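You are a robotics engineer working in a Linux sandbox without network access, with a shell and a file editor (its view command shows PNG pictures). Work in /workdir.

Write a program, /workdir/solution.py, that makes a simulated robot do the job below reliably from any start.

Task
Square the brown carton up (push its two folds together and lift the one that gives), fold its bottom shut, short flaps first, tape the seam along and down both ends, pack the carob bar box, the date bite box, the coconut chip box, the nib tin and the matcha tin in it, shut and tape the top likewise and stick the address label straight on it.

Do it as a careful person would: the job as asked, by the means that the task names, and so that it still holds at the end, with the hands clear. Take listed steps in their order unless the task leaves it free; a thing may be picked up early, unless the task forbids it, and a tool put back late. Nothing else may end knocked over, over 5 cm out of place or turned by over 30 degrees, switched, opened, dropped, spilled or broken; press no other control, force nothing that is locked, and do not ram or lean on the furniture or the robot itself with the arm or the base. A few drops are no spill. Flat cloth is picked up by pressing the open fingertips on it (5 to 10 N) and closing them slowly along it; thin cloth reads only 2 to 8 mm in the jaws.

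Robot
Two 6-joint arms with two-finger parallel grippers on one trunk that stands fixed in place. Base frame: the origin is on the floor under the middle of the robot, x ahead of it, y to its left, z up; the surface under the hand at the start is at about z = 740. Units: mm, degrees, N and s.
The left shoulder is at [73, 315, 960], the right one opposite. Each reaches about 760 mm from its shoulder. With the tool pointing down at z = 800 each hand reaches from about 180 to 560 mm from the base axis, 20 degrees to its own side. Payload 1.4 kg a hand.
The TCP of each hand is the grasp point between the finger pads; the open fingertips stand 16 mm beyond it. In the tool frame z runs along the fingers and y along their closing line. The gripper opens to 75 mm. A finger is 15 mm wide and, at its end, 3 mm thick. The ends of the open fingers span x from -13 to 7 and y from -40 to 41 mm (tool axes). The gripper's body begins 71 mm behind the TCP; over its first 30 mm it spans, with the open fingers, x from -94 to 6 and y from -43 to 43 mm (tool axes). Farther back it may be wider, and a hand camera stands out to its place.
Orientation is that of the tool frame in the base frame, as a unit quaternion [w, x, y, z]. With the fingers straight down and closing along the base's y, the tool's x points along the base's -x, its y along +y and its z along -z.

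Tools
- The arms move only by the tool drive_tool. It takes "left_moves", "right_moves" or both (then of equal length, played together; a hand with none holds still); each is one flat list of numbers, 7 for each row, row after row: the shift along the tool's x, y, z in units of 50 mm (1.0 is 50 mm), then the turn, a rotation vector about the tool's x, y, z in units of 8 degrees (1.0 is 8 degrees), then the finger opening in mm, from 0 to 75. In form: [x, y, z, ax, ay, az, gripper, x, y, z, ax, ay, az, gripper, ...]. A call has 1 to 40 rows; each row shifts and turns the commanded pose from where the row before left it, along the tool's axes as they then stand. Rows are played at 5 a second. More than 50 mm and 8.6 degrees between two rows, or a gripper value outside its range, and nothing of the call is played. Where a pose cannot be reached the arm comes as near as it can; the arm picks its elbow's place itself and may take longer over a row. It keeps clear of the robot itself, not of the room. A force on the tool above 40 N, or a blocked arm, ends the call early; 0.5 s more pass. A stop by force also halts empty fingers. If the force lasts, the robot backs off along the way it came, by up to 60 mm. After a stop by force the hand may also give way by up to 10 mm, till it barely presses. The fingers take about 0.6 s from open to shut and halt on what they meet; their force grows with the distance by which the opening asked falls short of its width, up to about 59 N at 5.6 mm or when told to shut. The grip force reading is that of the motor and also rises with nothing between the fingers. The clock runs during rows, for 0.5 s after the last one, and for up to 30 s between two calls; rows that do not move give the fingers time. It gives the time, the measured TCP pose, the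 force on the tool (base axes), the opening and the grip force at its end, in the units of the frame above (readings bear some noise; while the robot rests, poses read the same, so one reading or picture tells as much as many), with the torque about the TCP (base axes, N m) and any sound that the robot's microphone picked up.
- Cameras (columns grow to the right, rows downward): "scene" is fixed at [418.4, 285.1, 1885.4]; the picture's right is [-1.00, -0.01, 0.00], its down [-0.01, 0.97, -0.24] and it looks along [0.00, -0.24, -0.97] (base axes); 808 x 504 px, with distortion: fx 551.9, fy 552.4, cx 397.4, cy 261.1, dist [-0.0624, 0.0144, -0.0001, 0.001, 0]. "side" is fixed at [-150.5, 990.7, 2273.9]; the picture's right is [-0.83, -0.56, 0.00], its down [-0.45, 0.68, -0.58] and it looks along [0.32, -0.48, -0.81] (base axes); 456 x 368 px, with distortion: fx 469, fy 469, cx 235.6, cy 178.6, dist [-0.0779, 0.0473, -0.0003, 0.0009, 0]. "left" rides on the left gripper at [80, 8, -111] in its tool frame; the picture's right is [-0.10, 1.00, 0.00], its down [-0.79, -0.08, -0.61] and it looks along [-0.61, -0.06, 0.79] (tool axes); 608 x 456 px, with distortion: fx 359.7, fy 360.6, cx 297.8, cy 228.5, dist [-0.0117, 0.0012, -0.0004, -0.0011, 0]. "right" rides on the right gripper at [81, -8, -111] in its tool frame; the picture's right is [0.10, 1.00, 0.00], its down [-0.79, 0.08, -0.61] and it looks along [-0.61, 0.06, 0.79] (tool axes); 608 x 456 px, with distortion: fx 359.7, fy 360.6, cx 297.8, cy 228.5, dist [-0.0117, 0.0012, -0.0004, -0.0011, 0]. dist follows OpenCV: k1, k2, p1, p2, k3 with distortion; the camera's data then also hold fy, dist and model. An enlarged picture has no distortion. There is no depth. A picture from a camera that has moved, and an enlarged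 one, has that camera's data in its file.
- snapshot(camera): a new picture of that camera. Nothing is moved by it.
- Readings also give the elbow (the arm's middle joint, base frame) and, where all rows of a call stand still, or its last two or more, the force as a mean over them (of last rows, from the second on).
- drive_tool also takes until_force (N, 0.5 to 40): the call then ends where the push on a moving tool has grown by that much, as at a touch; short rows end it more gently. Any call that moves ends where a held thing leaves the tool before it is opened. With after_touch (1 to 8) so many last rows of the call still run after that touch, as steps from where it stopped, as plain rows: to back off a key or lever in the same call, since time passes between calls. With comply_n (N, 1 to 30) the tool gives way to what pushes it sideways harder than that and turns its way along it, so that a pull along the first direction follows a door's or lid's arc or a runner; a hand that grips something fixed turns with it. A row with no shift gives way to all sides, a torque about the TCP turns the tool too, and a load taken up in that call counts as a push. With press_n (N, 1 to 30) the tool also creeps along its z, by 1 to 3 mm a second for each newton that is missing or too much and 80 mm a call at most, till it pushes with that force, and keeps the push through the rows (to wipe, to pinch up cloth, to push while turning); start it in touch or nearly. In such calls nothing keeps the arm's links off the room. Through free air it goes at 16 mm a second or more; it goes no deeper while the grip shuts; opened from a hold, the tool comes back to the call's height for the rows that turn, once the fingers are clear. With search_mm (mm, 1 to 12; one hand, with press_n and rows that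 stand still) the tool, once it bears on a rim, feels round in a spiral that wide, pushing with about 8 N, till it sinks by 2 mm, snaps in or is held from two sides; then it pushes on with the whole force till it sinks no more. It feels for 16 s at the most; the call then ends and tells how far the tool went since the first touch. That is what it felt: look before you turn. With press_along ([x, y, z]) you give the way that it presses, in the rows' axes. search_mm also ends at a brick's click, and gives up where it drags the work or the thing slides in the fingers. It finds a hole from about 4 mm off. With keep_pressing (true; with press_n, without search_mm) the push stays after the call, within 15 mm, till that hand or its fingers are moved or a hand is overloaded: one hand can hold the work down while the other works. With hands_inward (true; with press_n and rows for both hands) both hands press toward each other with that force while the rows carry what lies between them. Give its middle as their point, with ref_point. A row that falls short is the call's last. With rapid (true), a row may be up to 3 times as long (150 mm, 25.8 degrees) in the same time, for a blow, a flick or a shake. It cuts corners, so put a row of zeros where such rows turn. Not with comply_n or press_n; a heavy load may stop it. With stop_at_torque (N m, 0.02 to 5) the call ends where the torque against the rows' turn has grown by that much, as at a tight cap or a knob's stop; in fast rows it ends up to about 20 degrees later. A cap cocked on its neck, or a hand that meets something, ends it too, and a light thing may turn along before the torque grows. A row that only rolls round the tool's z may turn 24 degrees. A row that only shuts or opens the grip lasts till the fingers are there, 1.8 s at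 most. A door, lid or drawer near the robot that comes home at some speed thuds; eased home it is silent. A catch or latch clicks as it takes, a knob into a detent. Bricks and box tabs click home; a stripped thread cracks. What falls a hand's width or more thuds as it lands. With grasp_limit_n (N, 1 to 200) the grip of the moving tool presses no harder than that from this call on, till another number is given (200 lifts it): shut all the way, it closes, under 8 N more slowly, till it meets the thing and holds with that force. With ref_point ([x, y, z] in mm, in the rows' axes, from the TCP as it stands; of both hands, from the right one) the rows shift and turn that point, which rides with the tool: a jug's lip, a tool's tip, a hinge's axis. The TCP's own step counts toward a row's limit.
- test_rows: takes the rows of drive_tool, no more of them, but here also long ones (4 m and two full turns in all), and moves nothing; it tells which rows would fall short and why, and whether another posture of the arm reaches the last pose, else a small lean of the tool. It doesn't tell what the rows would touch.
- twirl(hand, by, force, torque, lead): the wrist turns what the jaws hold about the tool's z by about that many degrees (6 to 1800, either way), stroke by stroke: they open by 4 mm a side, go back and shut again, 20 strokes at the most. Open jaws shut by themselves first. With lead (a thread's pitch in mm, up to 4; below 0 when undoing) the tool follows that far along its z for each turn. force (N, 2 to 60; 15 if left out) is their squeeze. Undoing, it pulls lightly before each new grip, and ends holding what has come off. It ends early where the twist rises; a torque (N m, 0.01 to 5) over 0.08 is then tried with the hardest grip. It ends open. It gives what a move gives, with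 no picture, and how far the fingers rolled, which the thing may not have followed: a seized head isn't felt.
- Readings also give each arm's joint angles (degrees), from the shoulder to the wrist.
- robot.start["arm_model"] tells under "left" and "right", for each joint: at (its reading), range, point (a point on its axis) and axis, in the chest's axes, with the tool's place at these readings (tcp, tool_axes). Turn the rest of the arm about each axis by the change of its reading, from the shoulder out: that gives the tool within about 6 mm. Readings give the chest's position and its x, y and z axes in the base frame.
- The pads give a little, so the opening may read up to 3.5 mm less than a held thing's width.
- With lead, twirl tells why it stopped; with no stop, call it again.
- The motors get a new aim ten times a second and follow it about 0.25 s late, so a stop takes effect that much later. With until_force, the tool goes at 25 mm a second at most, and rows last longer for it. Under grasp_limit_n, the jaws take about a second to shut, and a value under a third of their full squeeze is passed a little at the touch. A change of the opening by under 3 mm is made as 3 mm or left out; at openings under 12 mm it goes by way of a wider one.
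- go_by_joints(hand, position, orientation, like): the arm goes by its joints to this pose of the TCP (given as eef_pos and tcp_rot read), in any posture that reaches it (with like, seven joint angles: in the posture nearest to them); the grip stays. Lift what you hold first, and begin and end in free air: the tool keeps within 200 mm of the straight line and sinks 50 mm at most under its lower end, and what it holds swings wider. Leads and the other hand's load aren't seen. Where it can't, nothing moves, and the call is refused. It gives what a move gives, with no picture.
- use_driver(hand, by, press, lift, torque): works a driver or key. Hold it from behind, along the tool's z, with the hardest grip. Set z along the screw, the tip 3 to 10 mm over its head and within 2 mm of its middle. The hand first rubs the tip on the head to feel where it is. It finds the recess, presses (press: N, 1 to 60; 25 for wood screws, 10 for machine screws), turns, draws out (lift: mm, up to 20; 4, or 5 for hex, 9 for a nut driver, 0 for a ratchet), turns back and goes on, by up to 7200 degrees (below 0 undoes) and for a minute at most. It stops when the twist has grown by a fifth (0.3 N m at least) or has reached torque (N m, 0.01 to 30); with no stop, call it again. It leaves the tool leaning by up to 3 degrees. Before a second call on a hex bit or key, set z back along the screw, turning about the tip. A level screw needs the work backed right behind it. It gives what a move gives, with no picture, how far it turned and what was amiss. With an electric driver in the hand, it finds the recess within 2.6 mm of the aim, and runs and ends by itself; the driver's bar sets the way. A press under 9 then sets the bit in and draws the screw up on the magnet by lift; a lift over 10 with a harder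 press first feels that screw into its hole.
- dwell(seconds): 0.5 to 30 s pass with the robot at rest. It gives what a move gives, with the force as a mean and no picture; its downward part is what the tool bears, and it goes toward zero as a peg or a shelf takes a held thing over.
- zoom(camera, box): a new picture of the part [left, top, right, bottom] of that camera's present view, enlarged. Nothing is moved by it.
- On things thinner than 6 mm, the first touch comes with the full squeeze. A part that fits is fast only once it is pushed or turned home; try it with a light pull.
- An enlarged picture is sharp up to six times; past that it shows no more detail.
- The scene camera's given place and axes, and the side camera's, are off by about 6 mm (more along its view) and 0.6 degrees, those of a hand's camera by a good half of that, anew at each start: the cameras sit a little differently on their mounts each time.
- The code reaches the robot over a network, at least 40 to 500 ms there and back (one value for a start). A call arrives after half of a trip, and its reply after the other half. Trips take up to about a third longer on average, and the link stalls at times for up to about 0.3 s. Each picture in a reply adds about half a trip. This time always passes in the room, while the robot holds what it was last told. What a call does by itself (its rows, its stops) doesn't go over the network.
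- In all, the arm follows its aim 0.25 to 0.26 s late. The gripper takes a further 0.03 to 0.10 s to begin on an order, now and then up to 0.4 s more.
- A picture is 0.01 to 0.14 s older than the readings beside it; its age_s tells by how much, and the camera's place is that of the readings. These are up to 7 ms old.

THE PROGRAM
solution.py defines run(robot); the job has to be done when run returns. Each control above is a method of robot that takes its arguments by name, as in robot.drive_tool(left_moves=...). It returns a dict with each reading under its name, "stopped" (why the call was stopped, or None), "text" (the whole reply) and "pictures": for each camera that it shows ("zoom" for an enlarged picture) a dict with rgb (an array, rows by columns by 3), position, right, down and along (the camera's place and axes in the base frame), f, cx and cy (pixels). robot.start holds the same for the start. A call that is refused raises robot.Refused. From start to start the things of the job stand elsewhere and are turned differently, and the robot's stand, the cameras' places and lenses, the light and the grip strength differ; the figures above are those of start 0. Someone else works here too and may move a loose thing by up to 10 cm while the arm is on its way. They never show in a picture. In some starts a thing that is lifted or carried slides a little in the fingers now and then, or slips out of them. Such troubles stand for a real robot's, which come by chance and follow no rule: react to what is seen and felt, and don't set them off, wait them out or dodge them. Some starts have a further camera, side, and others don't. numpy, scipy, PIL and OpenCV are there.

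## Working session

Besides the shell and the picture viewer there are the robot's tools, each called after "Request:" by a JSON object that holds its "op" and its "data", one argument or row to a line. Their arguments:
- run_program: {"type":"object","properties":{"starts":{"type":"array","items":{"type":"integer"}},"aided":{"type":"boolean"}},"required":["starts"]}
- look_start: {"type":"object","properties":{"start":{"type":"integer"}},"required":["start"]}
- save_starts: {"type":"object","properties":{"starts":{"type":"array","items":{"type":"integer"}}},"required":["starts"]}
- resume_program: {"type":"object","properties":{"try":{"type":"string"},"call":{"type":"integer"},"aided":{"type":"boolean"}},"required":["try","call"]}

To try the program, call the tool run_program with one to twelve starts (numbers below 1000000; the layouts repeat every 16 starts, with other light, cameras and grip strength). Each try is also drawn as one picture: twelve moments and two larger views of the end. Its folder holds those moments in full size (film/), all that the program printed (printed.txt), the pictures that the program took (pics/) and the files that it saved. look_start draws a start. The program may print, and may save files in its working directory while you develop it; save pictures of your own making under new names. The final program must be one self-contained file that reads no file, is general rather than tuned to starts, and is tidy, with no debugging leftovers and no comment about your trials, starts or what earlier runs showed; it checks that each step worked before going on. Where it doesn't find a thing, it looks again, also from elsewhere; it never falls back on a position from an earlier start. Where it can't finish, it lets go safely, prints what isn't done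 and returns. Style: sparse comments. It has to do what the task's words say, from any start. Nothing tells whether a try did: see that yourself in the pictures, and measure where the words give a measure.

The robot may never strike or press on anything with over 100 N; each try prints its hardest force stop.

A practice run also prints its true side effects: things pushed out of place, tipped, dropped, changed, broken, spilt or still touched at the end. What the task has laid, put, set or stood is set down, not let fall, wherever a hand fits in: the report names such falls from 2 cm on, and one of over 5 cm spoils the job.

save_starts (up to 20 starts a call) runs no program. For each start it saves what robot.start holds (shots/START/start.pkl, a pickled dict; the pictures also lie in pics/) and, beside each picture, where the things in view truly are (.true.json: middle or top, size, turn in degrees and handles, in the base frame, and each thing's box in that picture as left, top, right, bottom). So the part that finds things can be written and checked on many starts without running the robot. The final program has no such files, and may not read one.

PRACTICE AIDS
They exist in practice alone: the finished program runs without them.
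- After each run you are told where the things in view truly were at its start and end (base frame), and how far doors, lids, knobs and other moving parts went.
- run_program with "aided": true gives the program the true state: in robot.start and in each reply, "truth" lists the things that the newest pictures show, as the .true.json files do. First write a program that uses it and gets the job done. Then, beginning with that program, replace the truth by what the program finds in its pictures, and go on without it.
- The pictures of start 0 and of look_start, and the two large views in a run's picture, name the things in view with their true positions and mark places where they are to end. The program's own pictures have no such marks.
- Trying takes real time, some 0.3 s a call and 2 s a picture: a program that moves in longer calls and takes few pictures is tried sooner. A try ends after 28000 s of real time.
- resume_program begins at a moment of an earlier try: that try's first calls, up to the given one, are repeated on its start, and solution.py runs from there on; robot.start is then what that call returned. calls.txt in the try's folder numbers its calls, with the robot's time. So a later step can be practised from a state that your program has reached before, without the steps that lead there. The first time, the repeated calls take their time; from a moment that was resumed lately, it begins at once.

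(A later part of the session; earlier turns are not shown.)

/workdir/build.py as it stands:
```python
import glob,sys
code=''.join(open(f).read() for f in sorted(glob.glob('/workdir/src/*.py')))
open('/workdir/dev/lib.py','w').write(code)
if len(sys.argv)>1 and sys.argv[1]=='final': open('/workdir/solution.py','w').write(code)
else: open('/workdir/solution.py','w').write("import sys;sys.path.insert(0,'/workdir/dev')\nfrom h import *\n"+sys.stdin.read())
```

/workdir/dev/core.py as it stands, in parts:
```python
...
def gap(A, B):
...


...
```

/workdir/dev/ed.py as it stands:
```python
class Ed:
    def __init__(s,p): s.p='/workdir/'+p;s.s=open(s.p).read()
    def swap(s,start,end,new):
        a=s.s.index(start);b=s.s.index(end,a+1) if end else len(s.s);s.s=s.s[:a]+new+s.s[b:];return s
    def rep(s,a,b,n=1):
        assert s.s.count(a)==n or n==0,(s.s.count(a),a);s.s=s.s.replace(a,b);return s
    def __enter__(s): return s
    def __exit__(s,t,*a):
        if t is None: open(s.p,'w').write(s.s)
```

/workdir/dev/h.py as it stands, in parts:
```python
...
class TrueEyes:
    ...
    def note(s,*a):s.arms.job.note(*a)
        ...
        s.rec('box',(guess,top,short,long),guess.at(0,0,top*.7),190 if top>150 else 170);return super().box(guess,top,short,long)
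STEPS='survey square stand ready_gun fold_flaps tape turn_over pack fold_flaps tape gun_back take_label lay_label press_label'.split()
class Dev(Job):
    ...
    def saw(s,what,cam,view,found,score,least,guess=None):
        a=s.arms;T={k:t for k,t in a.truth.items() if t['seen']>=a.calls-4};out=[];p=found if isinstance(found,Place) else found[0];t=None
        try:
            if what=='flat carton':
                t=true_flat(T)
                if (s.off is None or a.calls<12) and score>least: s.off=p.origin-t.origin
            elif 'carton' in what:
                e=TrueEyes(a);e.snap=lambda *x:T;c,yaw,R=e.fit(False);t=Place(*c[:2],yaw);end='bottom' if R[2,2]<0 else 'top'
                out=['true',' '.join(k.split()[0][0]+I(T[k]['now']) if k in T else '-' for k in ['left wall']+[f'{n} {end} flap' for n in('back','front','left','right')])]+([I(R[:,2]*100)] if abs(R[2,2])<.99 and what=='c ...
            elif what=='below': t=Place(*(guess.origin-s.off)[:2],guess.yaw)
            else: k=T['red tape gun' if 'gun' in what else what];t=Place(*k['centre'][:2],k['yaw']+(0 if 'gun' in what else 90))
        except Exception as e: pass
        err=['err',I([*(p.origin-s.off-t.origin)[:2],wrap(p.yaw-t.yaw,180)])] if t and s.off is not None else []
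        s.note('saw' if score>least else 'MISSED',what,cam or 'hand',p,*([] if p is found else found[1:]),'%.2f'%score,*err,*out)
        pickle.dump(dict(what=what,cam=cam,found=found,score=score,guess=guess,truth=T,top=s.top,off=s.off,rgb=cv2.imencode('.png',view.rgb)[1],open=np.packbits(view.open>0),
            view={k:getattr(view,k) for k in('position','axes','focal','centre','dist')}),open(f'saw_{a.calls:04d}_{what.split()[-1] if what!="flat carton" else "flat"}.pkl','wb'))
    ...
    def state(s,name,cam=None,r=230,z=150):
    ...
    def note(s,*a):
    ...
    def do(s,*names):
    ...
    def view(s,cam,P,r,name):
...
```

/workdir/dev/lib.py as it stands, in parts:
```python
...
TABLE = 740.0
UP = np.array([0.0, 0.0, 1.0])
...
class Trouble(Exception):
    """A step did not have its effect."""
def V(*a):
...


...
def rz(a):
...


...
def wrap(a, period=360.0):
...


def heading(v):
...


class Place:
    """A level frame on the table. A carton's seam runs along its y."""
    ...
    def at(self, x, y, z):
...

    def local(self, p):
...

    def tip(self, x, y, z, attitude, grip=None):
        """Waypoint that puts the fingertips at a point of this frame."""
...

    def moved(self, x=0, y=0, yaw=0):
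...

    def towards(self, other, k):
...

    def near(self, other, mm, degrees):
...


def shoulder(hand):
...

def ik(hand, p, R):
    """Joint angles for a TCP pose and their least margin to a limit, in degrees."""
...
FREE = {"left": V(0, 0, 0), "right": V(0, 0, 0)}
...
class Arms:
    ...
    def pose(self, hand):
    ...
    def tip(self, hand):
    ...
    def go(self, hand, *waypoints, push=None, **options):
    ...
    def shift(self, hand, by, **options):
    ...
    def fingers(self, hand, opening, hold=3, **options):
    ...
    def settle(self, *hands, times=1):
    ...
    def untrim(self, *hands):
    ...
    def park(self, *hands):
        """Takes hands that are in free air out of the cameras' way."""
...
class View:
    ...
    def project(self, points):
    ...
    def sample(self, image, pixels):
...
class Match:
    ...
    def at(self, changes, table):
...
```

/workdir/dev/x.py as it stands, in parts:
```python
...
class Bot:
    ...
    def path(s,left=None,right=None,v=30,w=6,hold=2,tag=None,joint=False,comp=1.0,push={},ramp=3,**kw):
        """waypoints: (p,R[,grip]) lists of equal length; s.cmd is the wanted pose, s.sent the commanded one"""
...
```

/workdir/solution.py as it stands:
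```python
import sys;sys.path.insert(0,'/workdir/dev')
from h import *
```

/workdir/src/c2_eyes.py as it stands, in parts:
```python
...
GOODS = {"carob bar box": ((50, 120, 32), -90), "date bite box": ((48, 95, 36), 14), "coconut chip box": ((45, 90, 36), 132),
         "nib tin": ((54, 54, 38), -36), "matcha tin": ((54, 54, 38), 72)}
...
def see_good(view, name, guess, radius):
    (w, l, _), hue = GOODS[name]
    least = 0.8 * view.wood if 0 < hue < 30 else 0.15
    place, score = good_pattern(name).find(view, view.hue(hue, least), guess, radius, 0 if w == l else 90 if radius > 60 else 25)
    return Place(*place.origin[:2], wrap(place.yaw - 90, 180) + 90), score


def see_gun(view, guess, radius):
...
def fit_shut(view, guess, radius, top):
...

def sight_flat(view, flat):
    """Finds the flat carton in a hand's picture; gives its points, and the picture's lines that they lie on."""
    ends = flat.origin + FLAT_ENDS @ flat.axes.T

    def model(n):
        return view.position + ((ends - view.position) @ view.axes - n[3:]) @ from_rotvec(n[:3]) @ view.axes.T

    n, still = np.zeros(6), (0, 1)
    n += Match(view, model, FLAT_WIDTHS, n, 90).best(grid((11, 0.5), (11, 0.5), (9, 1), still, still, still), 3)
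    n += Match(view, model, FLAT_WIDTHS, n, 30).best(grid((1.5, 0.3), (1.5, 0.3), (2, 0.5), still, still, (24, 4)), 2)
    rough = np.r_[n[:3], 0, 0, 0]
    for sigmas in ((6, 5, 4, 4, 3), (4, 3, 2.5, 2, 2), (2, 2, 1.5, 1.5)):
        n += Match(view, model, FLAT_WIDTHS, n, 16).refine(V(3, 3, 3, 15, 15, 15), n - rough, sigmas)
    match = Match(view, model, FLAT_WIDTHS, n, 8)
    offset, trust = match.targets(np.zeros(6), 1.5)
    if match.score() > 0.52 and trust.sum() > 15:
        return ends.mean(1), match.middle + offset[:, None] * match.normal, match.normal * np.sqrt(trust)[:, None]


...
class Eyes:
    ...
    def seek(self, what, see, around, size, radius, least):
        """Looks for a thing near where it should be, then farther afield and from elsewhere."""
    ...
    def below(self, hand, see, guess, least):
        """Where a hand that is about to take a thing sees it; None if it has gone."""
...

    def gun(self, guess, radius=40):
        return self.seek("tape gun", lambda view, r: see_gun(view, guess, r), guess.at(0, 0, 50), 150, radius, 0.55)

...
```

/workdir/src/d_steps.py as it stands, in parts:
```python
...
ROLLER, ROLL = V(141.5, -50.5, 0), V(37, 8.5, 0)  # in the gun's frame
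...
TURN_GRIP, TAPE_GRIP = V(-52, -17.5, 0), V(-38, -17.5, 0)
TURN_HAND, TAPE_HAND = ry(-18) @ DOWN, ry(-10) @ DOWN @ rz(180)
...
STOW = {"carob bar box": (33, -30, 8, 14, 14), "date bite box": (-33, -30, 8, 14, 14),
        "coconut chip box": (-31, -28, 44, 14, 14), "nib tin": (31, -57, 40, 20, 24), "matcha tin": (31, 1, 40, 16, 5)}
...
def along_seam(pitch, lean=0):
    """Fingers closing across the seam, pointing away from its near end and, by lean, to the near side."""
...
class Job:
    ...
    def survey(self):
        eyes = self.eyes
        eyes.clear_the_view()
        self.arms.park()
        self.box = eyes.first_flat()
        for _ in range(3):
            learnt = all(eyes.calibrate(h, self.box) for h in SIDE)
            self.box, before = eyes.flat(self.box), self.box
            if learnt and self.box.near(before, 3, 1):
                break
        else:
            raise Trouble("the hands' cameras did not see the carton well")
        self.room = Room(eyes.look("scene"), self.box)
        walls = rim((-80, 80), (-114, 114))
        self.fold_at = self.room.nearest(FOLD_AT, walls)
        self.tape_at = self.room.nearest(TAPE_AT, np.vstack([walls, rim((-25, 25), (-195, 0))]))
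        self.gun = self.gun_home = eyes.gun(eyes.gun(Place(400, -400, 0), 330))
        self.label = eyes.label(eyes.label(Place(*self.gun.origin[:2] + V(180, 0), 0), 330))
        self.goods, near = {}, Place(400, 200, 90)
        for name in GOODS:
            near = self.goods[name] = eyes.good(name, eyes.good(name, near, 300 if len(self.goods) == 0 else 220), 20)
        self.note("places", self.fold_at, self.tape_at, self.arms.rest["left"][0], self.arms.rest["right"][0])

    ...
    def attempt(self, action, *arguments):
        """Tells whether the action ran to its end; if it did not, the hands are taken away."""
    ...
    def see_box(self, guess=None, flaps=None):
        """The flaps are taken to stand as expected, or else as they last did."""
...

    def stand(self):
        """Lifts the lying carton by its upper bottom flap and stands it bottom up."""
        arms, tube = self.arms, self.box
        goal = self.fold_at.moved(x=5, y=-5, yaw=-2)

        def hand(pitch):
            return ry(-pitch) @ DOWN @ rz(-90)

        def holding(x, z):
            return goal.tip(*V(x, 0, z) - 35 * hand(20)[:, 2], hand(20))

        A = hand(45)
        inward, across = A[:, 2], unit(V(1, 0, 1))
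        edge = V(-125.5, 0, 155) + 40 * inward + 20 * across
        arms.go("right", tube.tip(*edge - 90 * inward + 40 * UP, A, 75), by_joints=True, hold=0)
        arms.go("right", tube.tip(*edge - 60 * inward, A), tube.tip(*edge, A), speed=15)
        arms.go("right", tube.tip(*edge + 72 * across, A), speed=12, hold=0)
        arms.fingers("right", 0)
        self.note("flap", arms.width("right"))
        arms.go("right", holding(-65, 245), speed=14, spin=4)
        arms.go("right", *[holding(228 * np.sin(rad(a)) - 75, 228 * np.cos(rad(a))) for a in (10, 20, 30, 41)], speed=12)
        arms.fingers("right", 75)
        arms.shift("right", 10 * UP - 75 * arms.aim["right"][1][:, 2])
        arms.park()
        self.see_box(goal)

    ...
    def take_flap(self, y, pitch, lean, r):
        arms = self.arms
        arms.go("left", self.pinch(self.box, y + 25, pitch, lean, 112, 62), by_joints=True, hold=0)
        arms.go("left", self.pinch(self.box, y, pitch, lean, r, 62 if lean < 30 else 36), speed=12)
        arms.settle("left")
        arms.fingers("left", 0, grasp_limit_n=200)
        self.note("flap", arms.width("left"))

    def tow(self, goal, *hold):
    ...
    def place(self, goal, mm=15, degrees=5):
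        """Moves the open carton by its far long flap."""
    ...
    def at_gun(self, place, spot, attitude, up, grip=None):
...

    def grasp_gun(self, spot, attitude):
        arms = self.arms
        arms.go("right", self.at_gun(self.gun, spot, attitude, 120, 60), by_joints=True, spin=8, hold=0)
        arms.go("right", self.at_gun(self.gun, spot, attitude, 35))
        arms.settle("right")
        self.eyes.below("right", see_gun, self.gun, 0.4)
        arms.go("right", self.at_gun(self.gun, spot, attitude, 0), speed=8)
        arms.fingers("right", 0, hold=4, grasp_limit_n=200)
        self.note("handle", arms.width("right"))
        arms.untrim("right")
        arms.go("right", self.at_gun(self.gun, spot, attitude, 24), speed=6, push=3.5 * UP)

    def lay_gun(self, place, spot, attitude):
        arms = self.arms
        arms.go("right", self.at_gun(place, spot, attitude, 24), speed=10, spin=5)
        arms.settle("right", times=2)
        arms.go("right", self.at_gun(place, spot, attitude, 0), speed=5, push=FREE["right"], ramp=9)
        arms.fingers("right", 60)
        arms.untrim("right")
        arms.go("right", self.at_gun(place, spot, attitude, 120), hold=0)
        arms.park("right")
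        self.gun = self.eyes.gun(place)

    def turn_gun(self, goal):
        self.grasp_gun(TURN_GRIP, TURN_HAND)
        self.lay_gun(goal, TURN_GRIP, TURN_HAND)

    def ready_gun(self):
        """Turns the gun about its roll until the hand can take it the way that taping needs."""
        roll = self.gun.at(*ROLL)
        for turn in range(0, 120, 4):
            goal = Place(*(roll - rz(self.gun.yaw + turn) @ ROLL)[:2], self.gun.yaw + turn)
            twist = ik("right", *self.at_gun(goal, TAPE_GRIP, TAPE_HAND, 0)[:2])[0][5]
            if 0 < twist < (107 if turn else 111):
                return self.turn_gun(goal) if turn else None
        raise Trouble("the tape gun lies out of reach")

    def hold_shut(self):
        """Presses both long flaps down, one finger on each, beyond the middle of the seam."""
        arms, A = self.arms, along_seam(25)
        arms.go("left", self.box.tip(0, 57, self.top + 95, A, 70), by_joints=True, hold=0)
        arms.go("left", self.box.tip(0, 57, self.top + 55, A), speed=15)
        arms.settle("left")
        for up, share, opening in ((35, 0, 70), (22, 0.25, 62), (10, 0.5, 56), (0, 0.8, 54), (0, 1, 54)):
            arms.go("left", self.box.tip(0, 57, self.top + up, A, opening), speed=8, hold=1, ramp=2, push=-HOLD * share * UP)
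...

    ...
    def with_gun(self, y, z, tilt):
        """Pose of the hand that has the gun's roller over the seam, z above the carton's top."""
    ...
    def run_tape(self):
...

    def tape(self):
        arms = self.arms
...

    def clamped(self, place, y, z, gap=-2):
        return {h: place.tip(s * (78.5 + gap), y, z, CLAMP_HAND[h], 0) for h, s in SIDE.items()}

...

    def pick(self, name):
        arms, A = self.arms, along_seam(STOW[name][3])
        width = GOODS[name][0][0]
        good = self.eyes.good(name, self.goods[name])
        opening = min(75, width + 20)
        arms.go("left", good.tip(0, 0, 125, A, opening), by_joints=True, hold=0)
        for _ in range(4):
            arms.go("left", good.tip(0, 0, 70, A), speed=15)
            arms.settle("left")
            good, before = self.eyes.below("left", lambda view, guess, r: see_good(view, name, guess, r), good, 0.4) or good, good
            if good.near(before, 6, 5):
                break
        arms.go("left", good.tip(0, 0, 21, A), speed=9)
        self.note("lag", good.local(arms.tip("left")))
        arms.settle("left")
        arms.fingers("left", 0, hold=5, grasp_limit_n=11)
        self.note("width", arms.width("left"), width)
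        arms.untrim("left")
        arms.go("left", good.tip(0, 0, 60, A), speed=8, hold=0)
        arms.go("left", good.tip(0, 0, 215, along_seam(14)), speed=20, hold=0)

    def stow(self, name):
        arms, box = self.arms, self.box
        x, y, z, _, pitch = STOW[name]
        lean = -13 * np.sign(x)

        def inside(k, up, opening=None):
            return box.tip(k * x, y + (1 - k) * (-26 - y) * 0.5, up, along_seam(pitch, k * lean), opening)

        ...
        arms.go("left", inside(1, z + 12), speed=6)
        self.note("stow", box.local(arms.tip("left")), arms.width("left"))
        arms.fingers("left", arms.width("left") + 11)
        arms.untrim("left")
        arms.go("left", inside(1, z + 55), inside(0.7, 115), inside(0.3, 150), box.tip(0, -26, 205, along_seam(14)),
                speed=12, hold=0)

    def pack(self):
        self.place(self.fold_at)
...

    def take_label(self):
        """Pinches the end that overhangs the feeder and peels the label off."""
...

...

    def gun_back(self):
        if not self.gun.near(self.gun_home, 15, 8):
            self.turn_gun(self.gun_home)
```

View /workdir/pics/m.png

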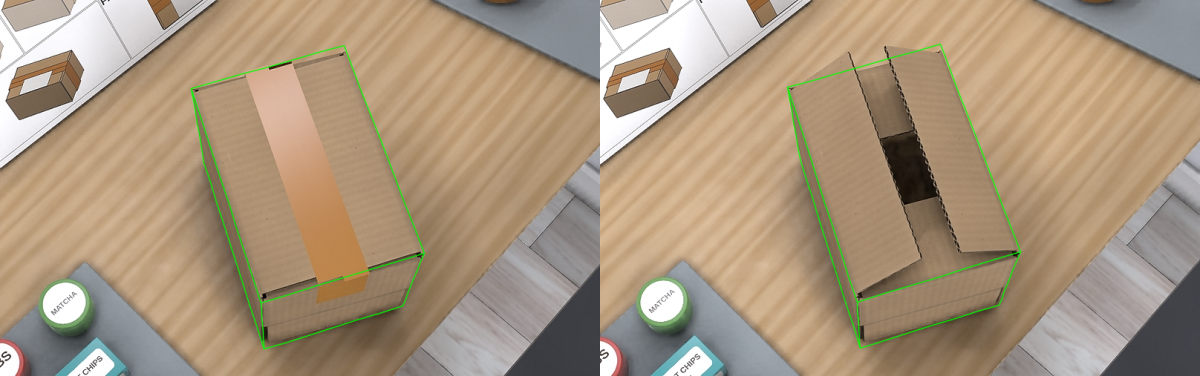

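```bash
cd /workdir && python - <<'E'
import sys;sys.path.insert(0,'dev')
from ed import Ed
with Ed('src/c2_eyes.py') as e:
    e.rep('''    return Place(*place.origin[:2], wrap(place.yaw - 90, 180) + 90), score
''','''    square = heading(place.origin - shoulder("left")) + 90
    return Place(*place.origin[:2], square if w == l else square + wrap(place.yaw - square - 10, 180) + 10), score
''')
    e.rep('''def sight_flat(''','''def tape_share(view, box, top):
    """Along what share of the seam tape shows: a band that is unlike the card beside it, and no dark gap."""
    spots = V(*[[box.at(x, y, top) for x in (-55, -48, -8, -4, 0, 4, 8, 48, 55)] for y in range(-96, 97, 4)])
    pixels = view.project(spots)
    colour, seen = view.sample(view.colour, pixels), view.sample(view.open, pixels).min(1) > 0.5
    change = colour[:, 2:7] - np.median(colour[:, [0, 1, 7, 8]], axis=1)[:, None]
    taped = (np.linalg.norm(change.mean(1) * V(0.6, 1, 1), axis=1) > 0.045) & (change[..., 0].min(1) > -0.4)
    return taped[seen].sum() / max(seen.sum(), 25)


def sight_flat(''')
    e.rep('''    def gun(self, guess, radius=40):''','''    def taped(self, guess, top):
        """Place of the shut carton, or None if no tape shows along its seam."""
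        def see(view, radius):
            box, score = fit_shut(view, guess, radius, top)
            return (box, tape_share(view, box, top)), score

        box, share = self.seek("shut carton", see, guess.at(0, 0, 0.7 * top), 145, 42, 0.68)
        return box if share > 0.8 else None

    def gun(self, guess, radius=40):''')
with Ed('src/d_steps.py') as e:
    e.rep('''    def stand(self):
        """Lifts the lying carton by its upper bottom flap and stands it bottom up."""
        arms, tube = self.arms, self.box
        goal = self.fold_at.moved(x=5, y=-5, yaw=-2)
''','''    def shut_on(self, hand, what, least, most, limit=200):
        self.arms.fingers(hand, 0, hold=3 if limit == 200 else 5, grasp_limit_n=limit)
        self.note(what, self.arms.width(hand))
        if not least < self.arms.width(hand) < most:
            raise Trouble(f"the {hand} hand missed the {what}")

    def swing_up(self, goal):
        """Lifts the lying carton by its upper bottom flap and stands it bottom up."""
        arms, tube = self.arms, self.box
''')
    e.rep('''        arms.fingers("right", 0)
        self.note("flap", arms.width("right"))
''','''        self.shut_on("right", "flap", 1.2, 8)
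''')
    e.rep('''        arms.park()
        self.see_box(goal)
''','''        arms.park()

    def stand(self):
        goal = self.fold_at.moved(x=5, y=-5, yaw=-2)
        for _ in range(4):
            done = self.attempt(self.swing_up, goal)
            if not done:
                with suppress(Trouble):
                    self.box = self.eyes.tube(self.box)[0]
                    continue
            with suppress(Trouble):
                return self.see_box(goal)
            self.box = self.eyes.tube(self.box)[0]
        raise Trouble("the carton would not stand up")
''')
    e.rep('''        arms.fingers("left", 0, grasp_limit_n=200)
        self.note("flap", arms.width("left"))
''','''        self.shut_on("left", "flap", 1.2, 8)
''')
    e.swap('    def grasp_gun(self','    def lay_gun(','''    def see_gun(self):
        """If someone has moved the gun, its home has moved with it."""
        left, self.gun = self.gun, self.eyes.gun(self.gun)
        if not self.gun.near(left, 22, 12):
            self.gun_home = self.gun.moved(*left.local(self.gun_home.origin)[:2], self.gun_home.yaw - left.yaw)

    def grasp_gun(self, spot, attitude):
        arms = self.arms
        arms.go("right", self.at_gun(self.gun, spot, attitude, 120, 60), by_joints=True, spin=8, hold=0)
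        arms.go("right", self.at_gun(self.gun, spot, attitude, 45))
        arms.settle("right")
        seen = self.eyes.below("right", see_gun, self.gun, 0.4)
        if not (seen and seen.near(self.gun, 22, 10)):
            raise Trouble("the tape gun is not where it was")
        self.gun = self.gun.towards(seen, 0.6)
        arms.go("right", self.at_gun(self.gun, spot, attitude, 0), speed=8)
        self.shut_on("right", "handle", 17, 27)
        arms.untrim("right")
        arms.go("right", self.at_gun(self.gun, spot, attitude, 24), speed=6, push=3.5 * UP)

''')
    e.rep('''        self.grasp_gun(TURN_GRIP, TURN_HAND)
        self.lay_gun(goal, TURN_GRIP, TURN_HAND)
''','''        if self.attempt(self.grasp_gun, TURN_GRIP, TURN_HAND) and not self.attempt(self.lay_gun, goal, TURN_GRIP, TURN_HAND):
            self.gun = self.eyes.gun(goal, 100)
''')
    e.swap('    def ready_gun(self):','    def hold_shut(','''    def handy(self):
        """The gun turned about its roll just so far that the hand can take it the way that taping needs."""
        roll = self.gun.at(*ROLL)
        for turn in sorted(range(-176, 181, 4), key=abs):
            goal = Place(*(roll - rz(self.gun.yaw + turn) @ ROLL)[:2], self.gun.yaw + turn)
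            twist = ik("right", *self.at_gun(goal, TAPE_GRIP, TAPE_HAND, 0)[:2])[0][5]
            if 0 < twist < (107 if turn else 113):
                return goal
        raise Trouble("the tape gun lies out of reach")

    def take_gun(self):
        for _ in range(7):
            self.see_gun()
            goal = self.handy()
            if goal.yaw != self.gun.yaw:
                self.turn_gun(goal)
            elif self.attempt(self.lift_gun):
                return
        raise Trouble("the tape gun could not be picked up")

    def lift_gun(self):
        self.grasp_gun(TAPE_GRIP, TAPE_HAND)
        self.arms.go("right", self.at_gun(self.gun, TAPE_GRIP, TAPE_HAND, 140), hold=0)

''')
    e.swap('    def tape(self):','    def clamped(','''    def stow_gun(self):
        arms = self.arms
        arms.untrim()
        arms.go("right", self.at_gun(self.gun, TAPE_GRIP, TAPE_HAND, 150), by_joints=True, hold=0, push=4 * UP)
        arms.park("left")
        self.lay_gun(self.gun, TAPE_GRIP, TAPE_HAND)

    def tape_seam(self):
        arms = self.arms
        self.roller, self.heard = ROLLER, 0
        self.hold_shut()
        self.run_tape()
        arms.untrim("left")
        arms.shift("left", self.box.axes @ V(15, 0, 25), speed=6, hold=0, push=FREE["left"])
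        arms.shift("left", self.box.axes @ V(40, 20, 30), hold=0)
        arms.go("right", self.with_gun(0, 85, -10), hold=0)
        self.stow_gun()

    def tape(self):
        for _ in range(3):
            self.place(self.tape_at, 25, 8)
            self.take_gun()
            self.tape_seam()
            taped = self.eyes.taped(self.box, self.top)
            if taped:
                self.box = taped
                return
            self.see_box()
        raise Trouble("the tape did not hold")

''')
    e.swap('    def pick(self, name):','    def stow(self','''    def pick(self, name):
        arms, A, width = self.arms, along_seam(STOW[name][3]), GOODS[name][0][0]
        good = self.goods[name]
        arms.go("left", self.drawn_in(good.tip(0, 0, 130, A, min(75, width + 20))), by_joints=True, hold=0)
        for _ in range(4):
            arms.go("left", good.tip(0, 0, 70, A), speed=15)
            arms.settle("left")
            good, before = self.eyes.below("left", lambda view, guess, r: see_good(view, name, guess, r), good, 0.4), good
            if good is None or good.near(before, 7, 6):
                break
        if good is None:
            raise Trouble(f"the {name} is not where it was")
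        self.goods[name] = good
        arms.go("left", good.tip(0, 0, 21, A), speed=9)
        arms.settle("left")
        self.shut_on("left", name, width - 5, width + 3, 11)
        arms.untrim("left")
        arms.go("left", good.tip(0, 0, 70, A), speed=8, hold=0)
        arms.go("left", self.drawn_in(good.tip(0, 0, 215, along_seam(14))), speed=20, hold=0)

    def drawn_in(self, waypoint):
        """The left hand's waypoint, moved towards the shoulder as far as its reach demands."""
        p, R, opening = waypoint
        way = (shoulder("left") - p) * V(1, 1, 0)
        return next((p + k * way, R, opening) for k in np.linspace(0, 0.4, 21) if k == 0.4 or ik("left", p + k * way, R)[1] > 3)

''')
    e.swap('    def pack(self):','    def take_label(','''    def put_back(self, name):
        arms, good, A = self.arms, self.goods[name], along_seam(STOW[name][3])
        p = arms.pose("left")[0]
        arms.untrim("left")
        arms.go("left", self.drawn_in((V(*p[:2], TABLE + 230), arms.aim["left"][1], None)), speed=12, hold=0)
        arms.go("left", self.drawn_in(good.tip(0, 0, 215, A)), good.tip(0, 0, 70, A), speed=20, hold=0)
        arms.go("left", good.tip(0, 0, 21, A), speed=6)
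        arms.fingers("left", 75)

    def carry(self, name):
        try:
            self.pick(name)
            self.stow(name)
            self.arms.park("left")
        except Trouble:
            if self.arms.grip["left"] == 0 and abs(self.arms.width("left") - GOODS[name][0][0]) < 5:
                self.put_back(name)
            raise

    def pack(self):
        for name in GOODS:
            for _ in range(5):
                self.place(self.fold_at, 22, 7)
                self.goods[name] = self.eyes.good(name, self.goods[name])
                if np.all(np.abs(self.box.local(self.goods[name].origin)[:2]) < (75, 110)) or self.attempt(self.carry, name):
                    break
                self.see_box()
            else:
                raise Trouble(f"the {name} could not be packed")
        self.see_box()

''')
    e.rep('''        self.note("stow", box.local(arms.tip("left")), arms.width("left"))
''','''        self.note("stow", box.local(arms.tip("left")), arms.width("left"))
        if arms.width("left") < 30 or box.local(arms.tip("left"))[2] > z + 36:
            raise Trouble(f"the {name} did not go in")
''')
    e.swap('    def gun_back(self):',None,'''    def gun_back(self):
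        for _ in range(4):
            self.see_gun()
            if self.gun.near(self.gun_home, 18, 10):
                return
            self.turn_gun(self.gun_home)
        raise Trouble("the tape gun would not go back")
''')
with Ed('dev/h.py') as e:
    e.rep("stand ready_gun fold_flaps","stand fold_flaps")
    e.rep("elif 'carton' in what:","elif what=='shut carton': found=(found[0],found[1]*100);t=None\n            elif 'carton' in what:")
E
python build.py <<'E'
def run(robot):
    j=Dev(robot);j.quiet='all'
    j.goods['matcha tin'].yaw=80
    def one():
        j.goods['matcha tin']=j.eyes.good('matcha tin',j.goods['matcha tin']);j.carry('matcha tin');j.see_box()
    j.do(one,lambda:j.state('packed','scene',r=150,z=100),'fold_flaps','tape',lambda:j.state('taped2','side',r=170,z=80),'gun_back','take_label','lay_label','press_label',lambda:j.state('end','scene',r=150,z=100))
E
```

```text
(no output)
```

Request:
{"op": "resume_program", "data": {
  "try": "117_start9",
  "call": 439,
  "aided": true
}}

```text
start 9: the program ran to its end; ended at 1365 s after 234 calls; force stops 0; side effects: none; picture: runs/118_start9/film.png
truly, at the start (base frame, mm): brown carton middle [396.0, -24.0, 742.0], turned -99.0 degrees; carob bar box middle [319.0, 270.0, 764.0], turned -92.0 degrees; brown carton inside top [352.0, -18.0, 818.0], turned -99.0 degrees; date bite box middle [399.0, 267.0, 766.0], turned -92.0 degrees; coconut chip box middle [474.0, 265.0, 766.0], turned -92.0 degrees; nib tin middle [547.0, 308.0, 767.0], turned -92.0 degrees; matcha tin middle [544.0, 218.0, 767.0], turned -92.0 degrees; address label middle [749.0, -386.0, 815.0], turned -64.0 degrees; brown carton front bottom flap middle [308.0, -11.0, 742.0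], turned to 0.0 degrees (shut 90.0, open 0.0); brown carton left bottom flap middle [317.0, 23.0, 748.0], turned to 0.0 degrees (shut 90.0, open 0.0); brown carton back bottom flap middle [285.0, -159.0, 751.0], turned to 0.0 degrees (shut 90.0, open 0.0); brown carton left wall middle [401.0, 10.0, 748.0], turned to 2.0 degrees (shut 90.0, open 0.0); brown carton back wall middle [373.0, -172.0, 751.0], turned to 178.0 degrees (shut 90.0, open 0.0); brown carton front top flap middle [484.0, -38.0, 742.0], turned to 0.0 degrees (shut 90.0, open 0.0); brown carton left top flap middle [485.0, -3.0, 748.0], turned to 0.0 degrees (shut 90.0, open 0.0); brown carton back top flap middle [461.0, -186.0, 751.0], turned to 0.0 degrees (shut 90.0, open 0.0)
truly, at the end (base frame, mm): brown carton middle [389.0, -97.0, 792.0], turned 149.0 degrees; matcha tin middle [434.0, 3.0, 798.0], turned -114.0 degrees; address label middle [405.0, -64.0, 845.0], turned -121.0 degrees; red tape gun middle [444.0, -455.0, 777.0], turned 22.0 degrees; tape gun board middle [451.0, -445.0, 744.0], turned -77.0 degrees; snack board middle [429.0, 266.0, 744.0], turned -92.0 degrees; brown carton front top flap middle [408.0, -64.0, 843.0], turned to 90.2 degrees (shut 90.0, open 0.0)
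truly, parts that move: brown carton front bottom flap turns from 90 (shut) to 0 (open) degrees: 0 at the start, 0 to 90.3 on the way, 90 at the end; brown carton left bottom flap turns from 90 (shut) to 0 (open) degrees: 0 at the start, 0 to 90 on the way, 89.7 at the end; brown carton back bottom flap turns from 90 (shut) to 0 (open) degrees: 0 at the start, 0 to 90.3 on the way, 90 at the end; brown carton left wall turns from 90 (shut) to 0 (open) degrees: 2 at the start, 2 to 87.8 on the way, 87.5 at the end; brown carton back wall turns from 90 (shut) to 0 (open) degrees: 178 at the start, 92.2 to 178 on the way, 92.5 at the end; brown carton front top flap turns from 90 (shut) to 0 (open) degrees: 0 at the start, 0 to 90.3 on the way, 90.2 at the end; brown carton left top flap turns from 90 (shut) to 0 (open) degrees: 0 at the start, -4.5 to 104 on the way, 89.9 at the end; brown carton back top flap turns from 90 (shut) to 0 (open) degrees: 0 at the start, -2.1 to 90.3 on the way, 90.2 at the end
resumed at 440 err 0.8
packed #461 379,-13,51 14 up 2,1,100 wall 88 - f1 l-2 r-1
taped2 #615 477,-83,71 2 up -31,49,82 wall  - f90 - -
end #672 358,-71,107 7 up 79,39,47 wall  - - - -
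```

```bash
cd /workdir && cat $(ls -d runs/* | tail -1)/log.txt | grep -vE " (fold|roll) " | cut -c1-120 | head -120 | paste -sd'|'
```

```text
#441 saw matcha tin scene 560,213,80 0.76 err 1,-3,82|#445 saw below left 565,211,80 0.84 err 5,-2,0|#448 matcha tin 52|#456 stow 33,2,60 52|#461 saw carton scene 378,-12,14 2 1,3,-1,0 0.88 err -2,-1,-1 true l88 b1 f1 l-2 r-1|== one done #461 t917|== <lambda> done #464 t917|#484 saw carton scene 379,-12,14 1 2,3,57,56 0.90 err -1,-1,-1 true l88 b1 f1 l53 r55|#493 flap 3|#508 saw carton scene 440,-28,58 3 30,0,84,82 0.80 err -1,0,-1 true - b28 f0 l80 r88|#544 saw carton scene 439,-31,59 3 55,47,81,92 0.84 err 0,-1,-1 true l87 b53 f46 l89 r89|== fold_flaps done #544 t1079|#545 saw tape gun scene 469,-462,36 0.84 err -4,-1,-2|#549 saw below right 465,-461,38 0.73 err -4,1,2|#551 handle 22|#561 shut 1,57,-1|#614 saw tape gun scene 468,-463,37 0.84 err -3,0,-1|#615 saw shut carton scene 439,-31,59 100 0.81|== tape done #615 t1240|== <lambda> done #618 t1240|#619 saw tape gun scene 468,-463,37 0.84 err -3,0,-1|#623 saw below right 476,-454,37 0.75 err 8,9,0|#625 handle 22|#635 saw tape gun scene 456,-456,20 0.83 err -3,1,-2|#636 saw tape gun scene 456,-457,20 0.83 err -3,0,-2|== gun_back done #636 t1270|#637 saw address label scene 760,-390,26 0.89 err -4,-2,0|#642 saw below right 768,-384,27 0.50 err 8,6,1|== take_label done #648 t1298|== lay_label done #662 t1327|#665 !! reach left -1 455,-79,881 44,66,24,70,94,12|#667 !! reach left -1 455,-79,881 44,66,24,70,94,12|== press_label done #672 t1364|== <lambda> done #674 t1364
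```

```bash
cd /workdir; ls; wc -l src/*.py; ls runs | tail -5; ls runs/118_start9 | head -30; cat build.py
```

```text
build.py
dev
lg.sh
mont.py
p.sh
pics
rooms
runs
shots
solution.py
src
src_old1
src_old2
start0
top.py
  175 src/a_geometry.py
  179 src/b_arms.py
  231 src/c1_view.py
  464 src/c2_eyes.py
  741 src/d_steps.py
 1790 total
114_start9
115_start9
116_start9
117_start9
118_start9
calls.txt
end.pkl
end.png
film
film.png
log.txt
packed.pkl
packed.png
pics
printed.txt
saw_0441_tin.pkl
saw_0445_below.pkl
saw_0461_carton.pkl
saw_0484_carton.pkl
saw_0508_carton.pkl
saw_0544_carton.pkl
saw_0545_gun.pkl
saw_0549_below.pkl
saw_0614_gun.pkl
saw_0615_carton.pkl
saw_0619_gun.pkl
saw_0623_below.pkl
saw_0635_gun.pkl
saw_0636_gun.pkl
saw_0637_label.pkl
saw_0642_below.pkl
solution.py
state2.pkl
taped2.pkl
taped2.png
import glob,sys
code=''.join(open(f).read() for f in sorted(glob.glob('/workdir/src/*.py')))
open('/workdir/dev/lib.py','w').write(code)
if len(sys.argv)>1 and sys.argv[1]=='final': open('/workdir/solution.py','w').write(code)
else: open('/workdir/solution.py','w').write("import sys;sys.path.insert(0,'/workdir/dev')\nfrom h import *\n"+sys.stdin.read())
```

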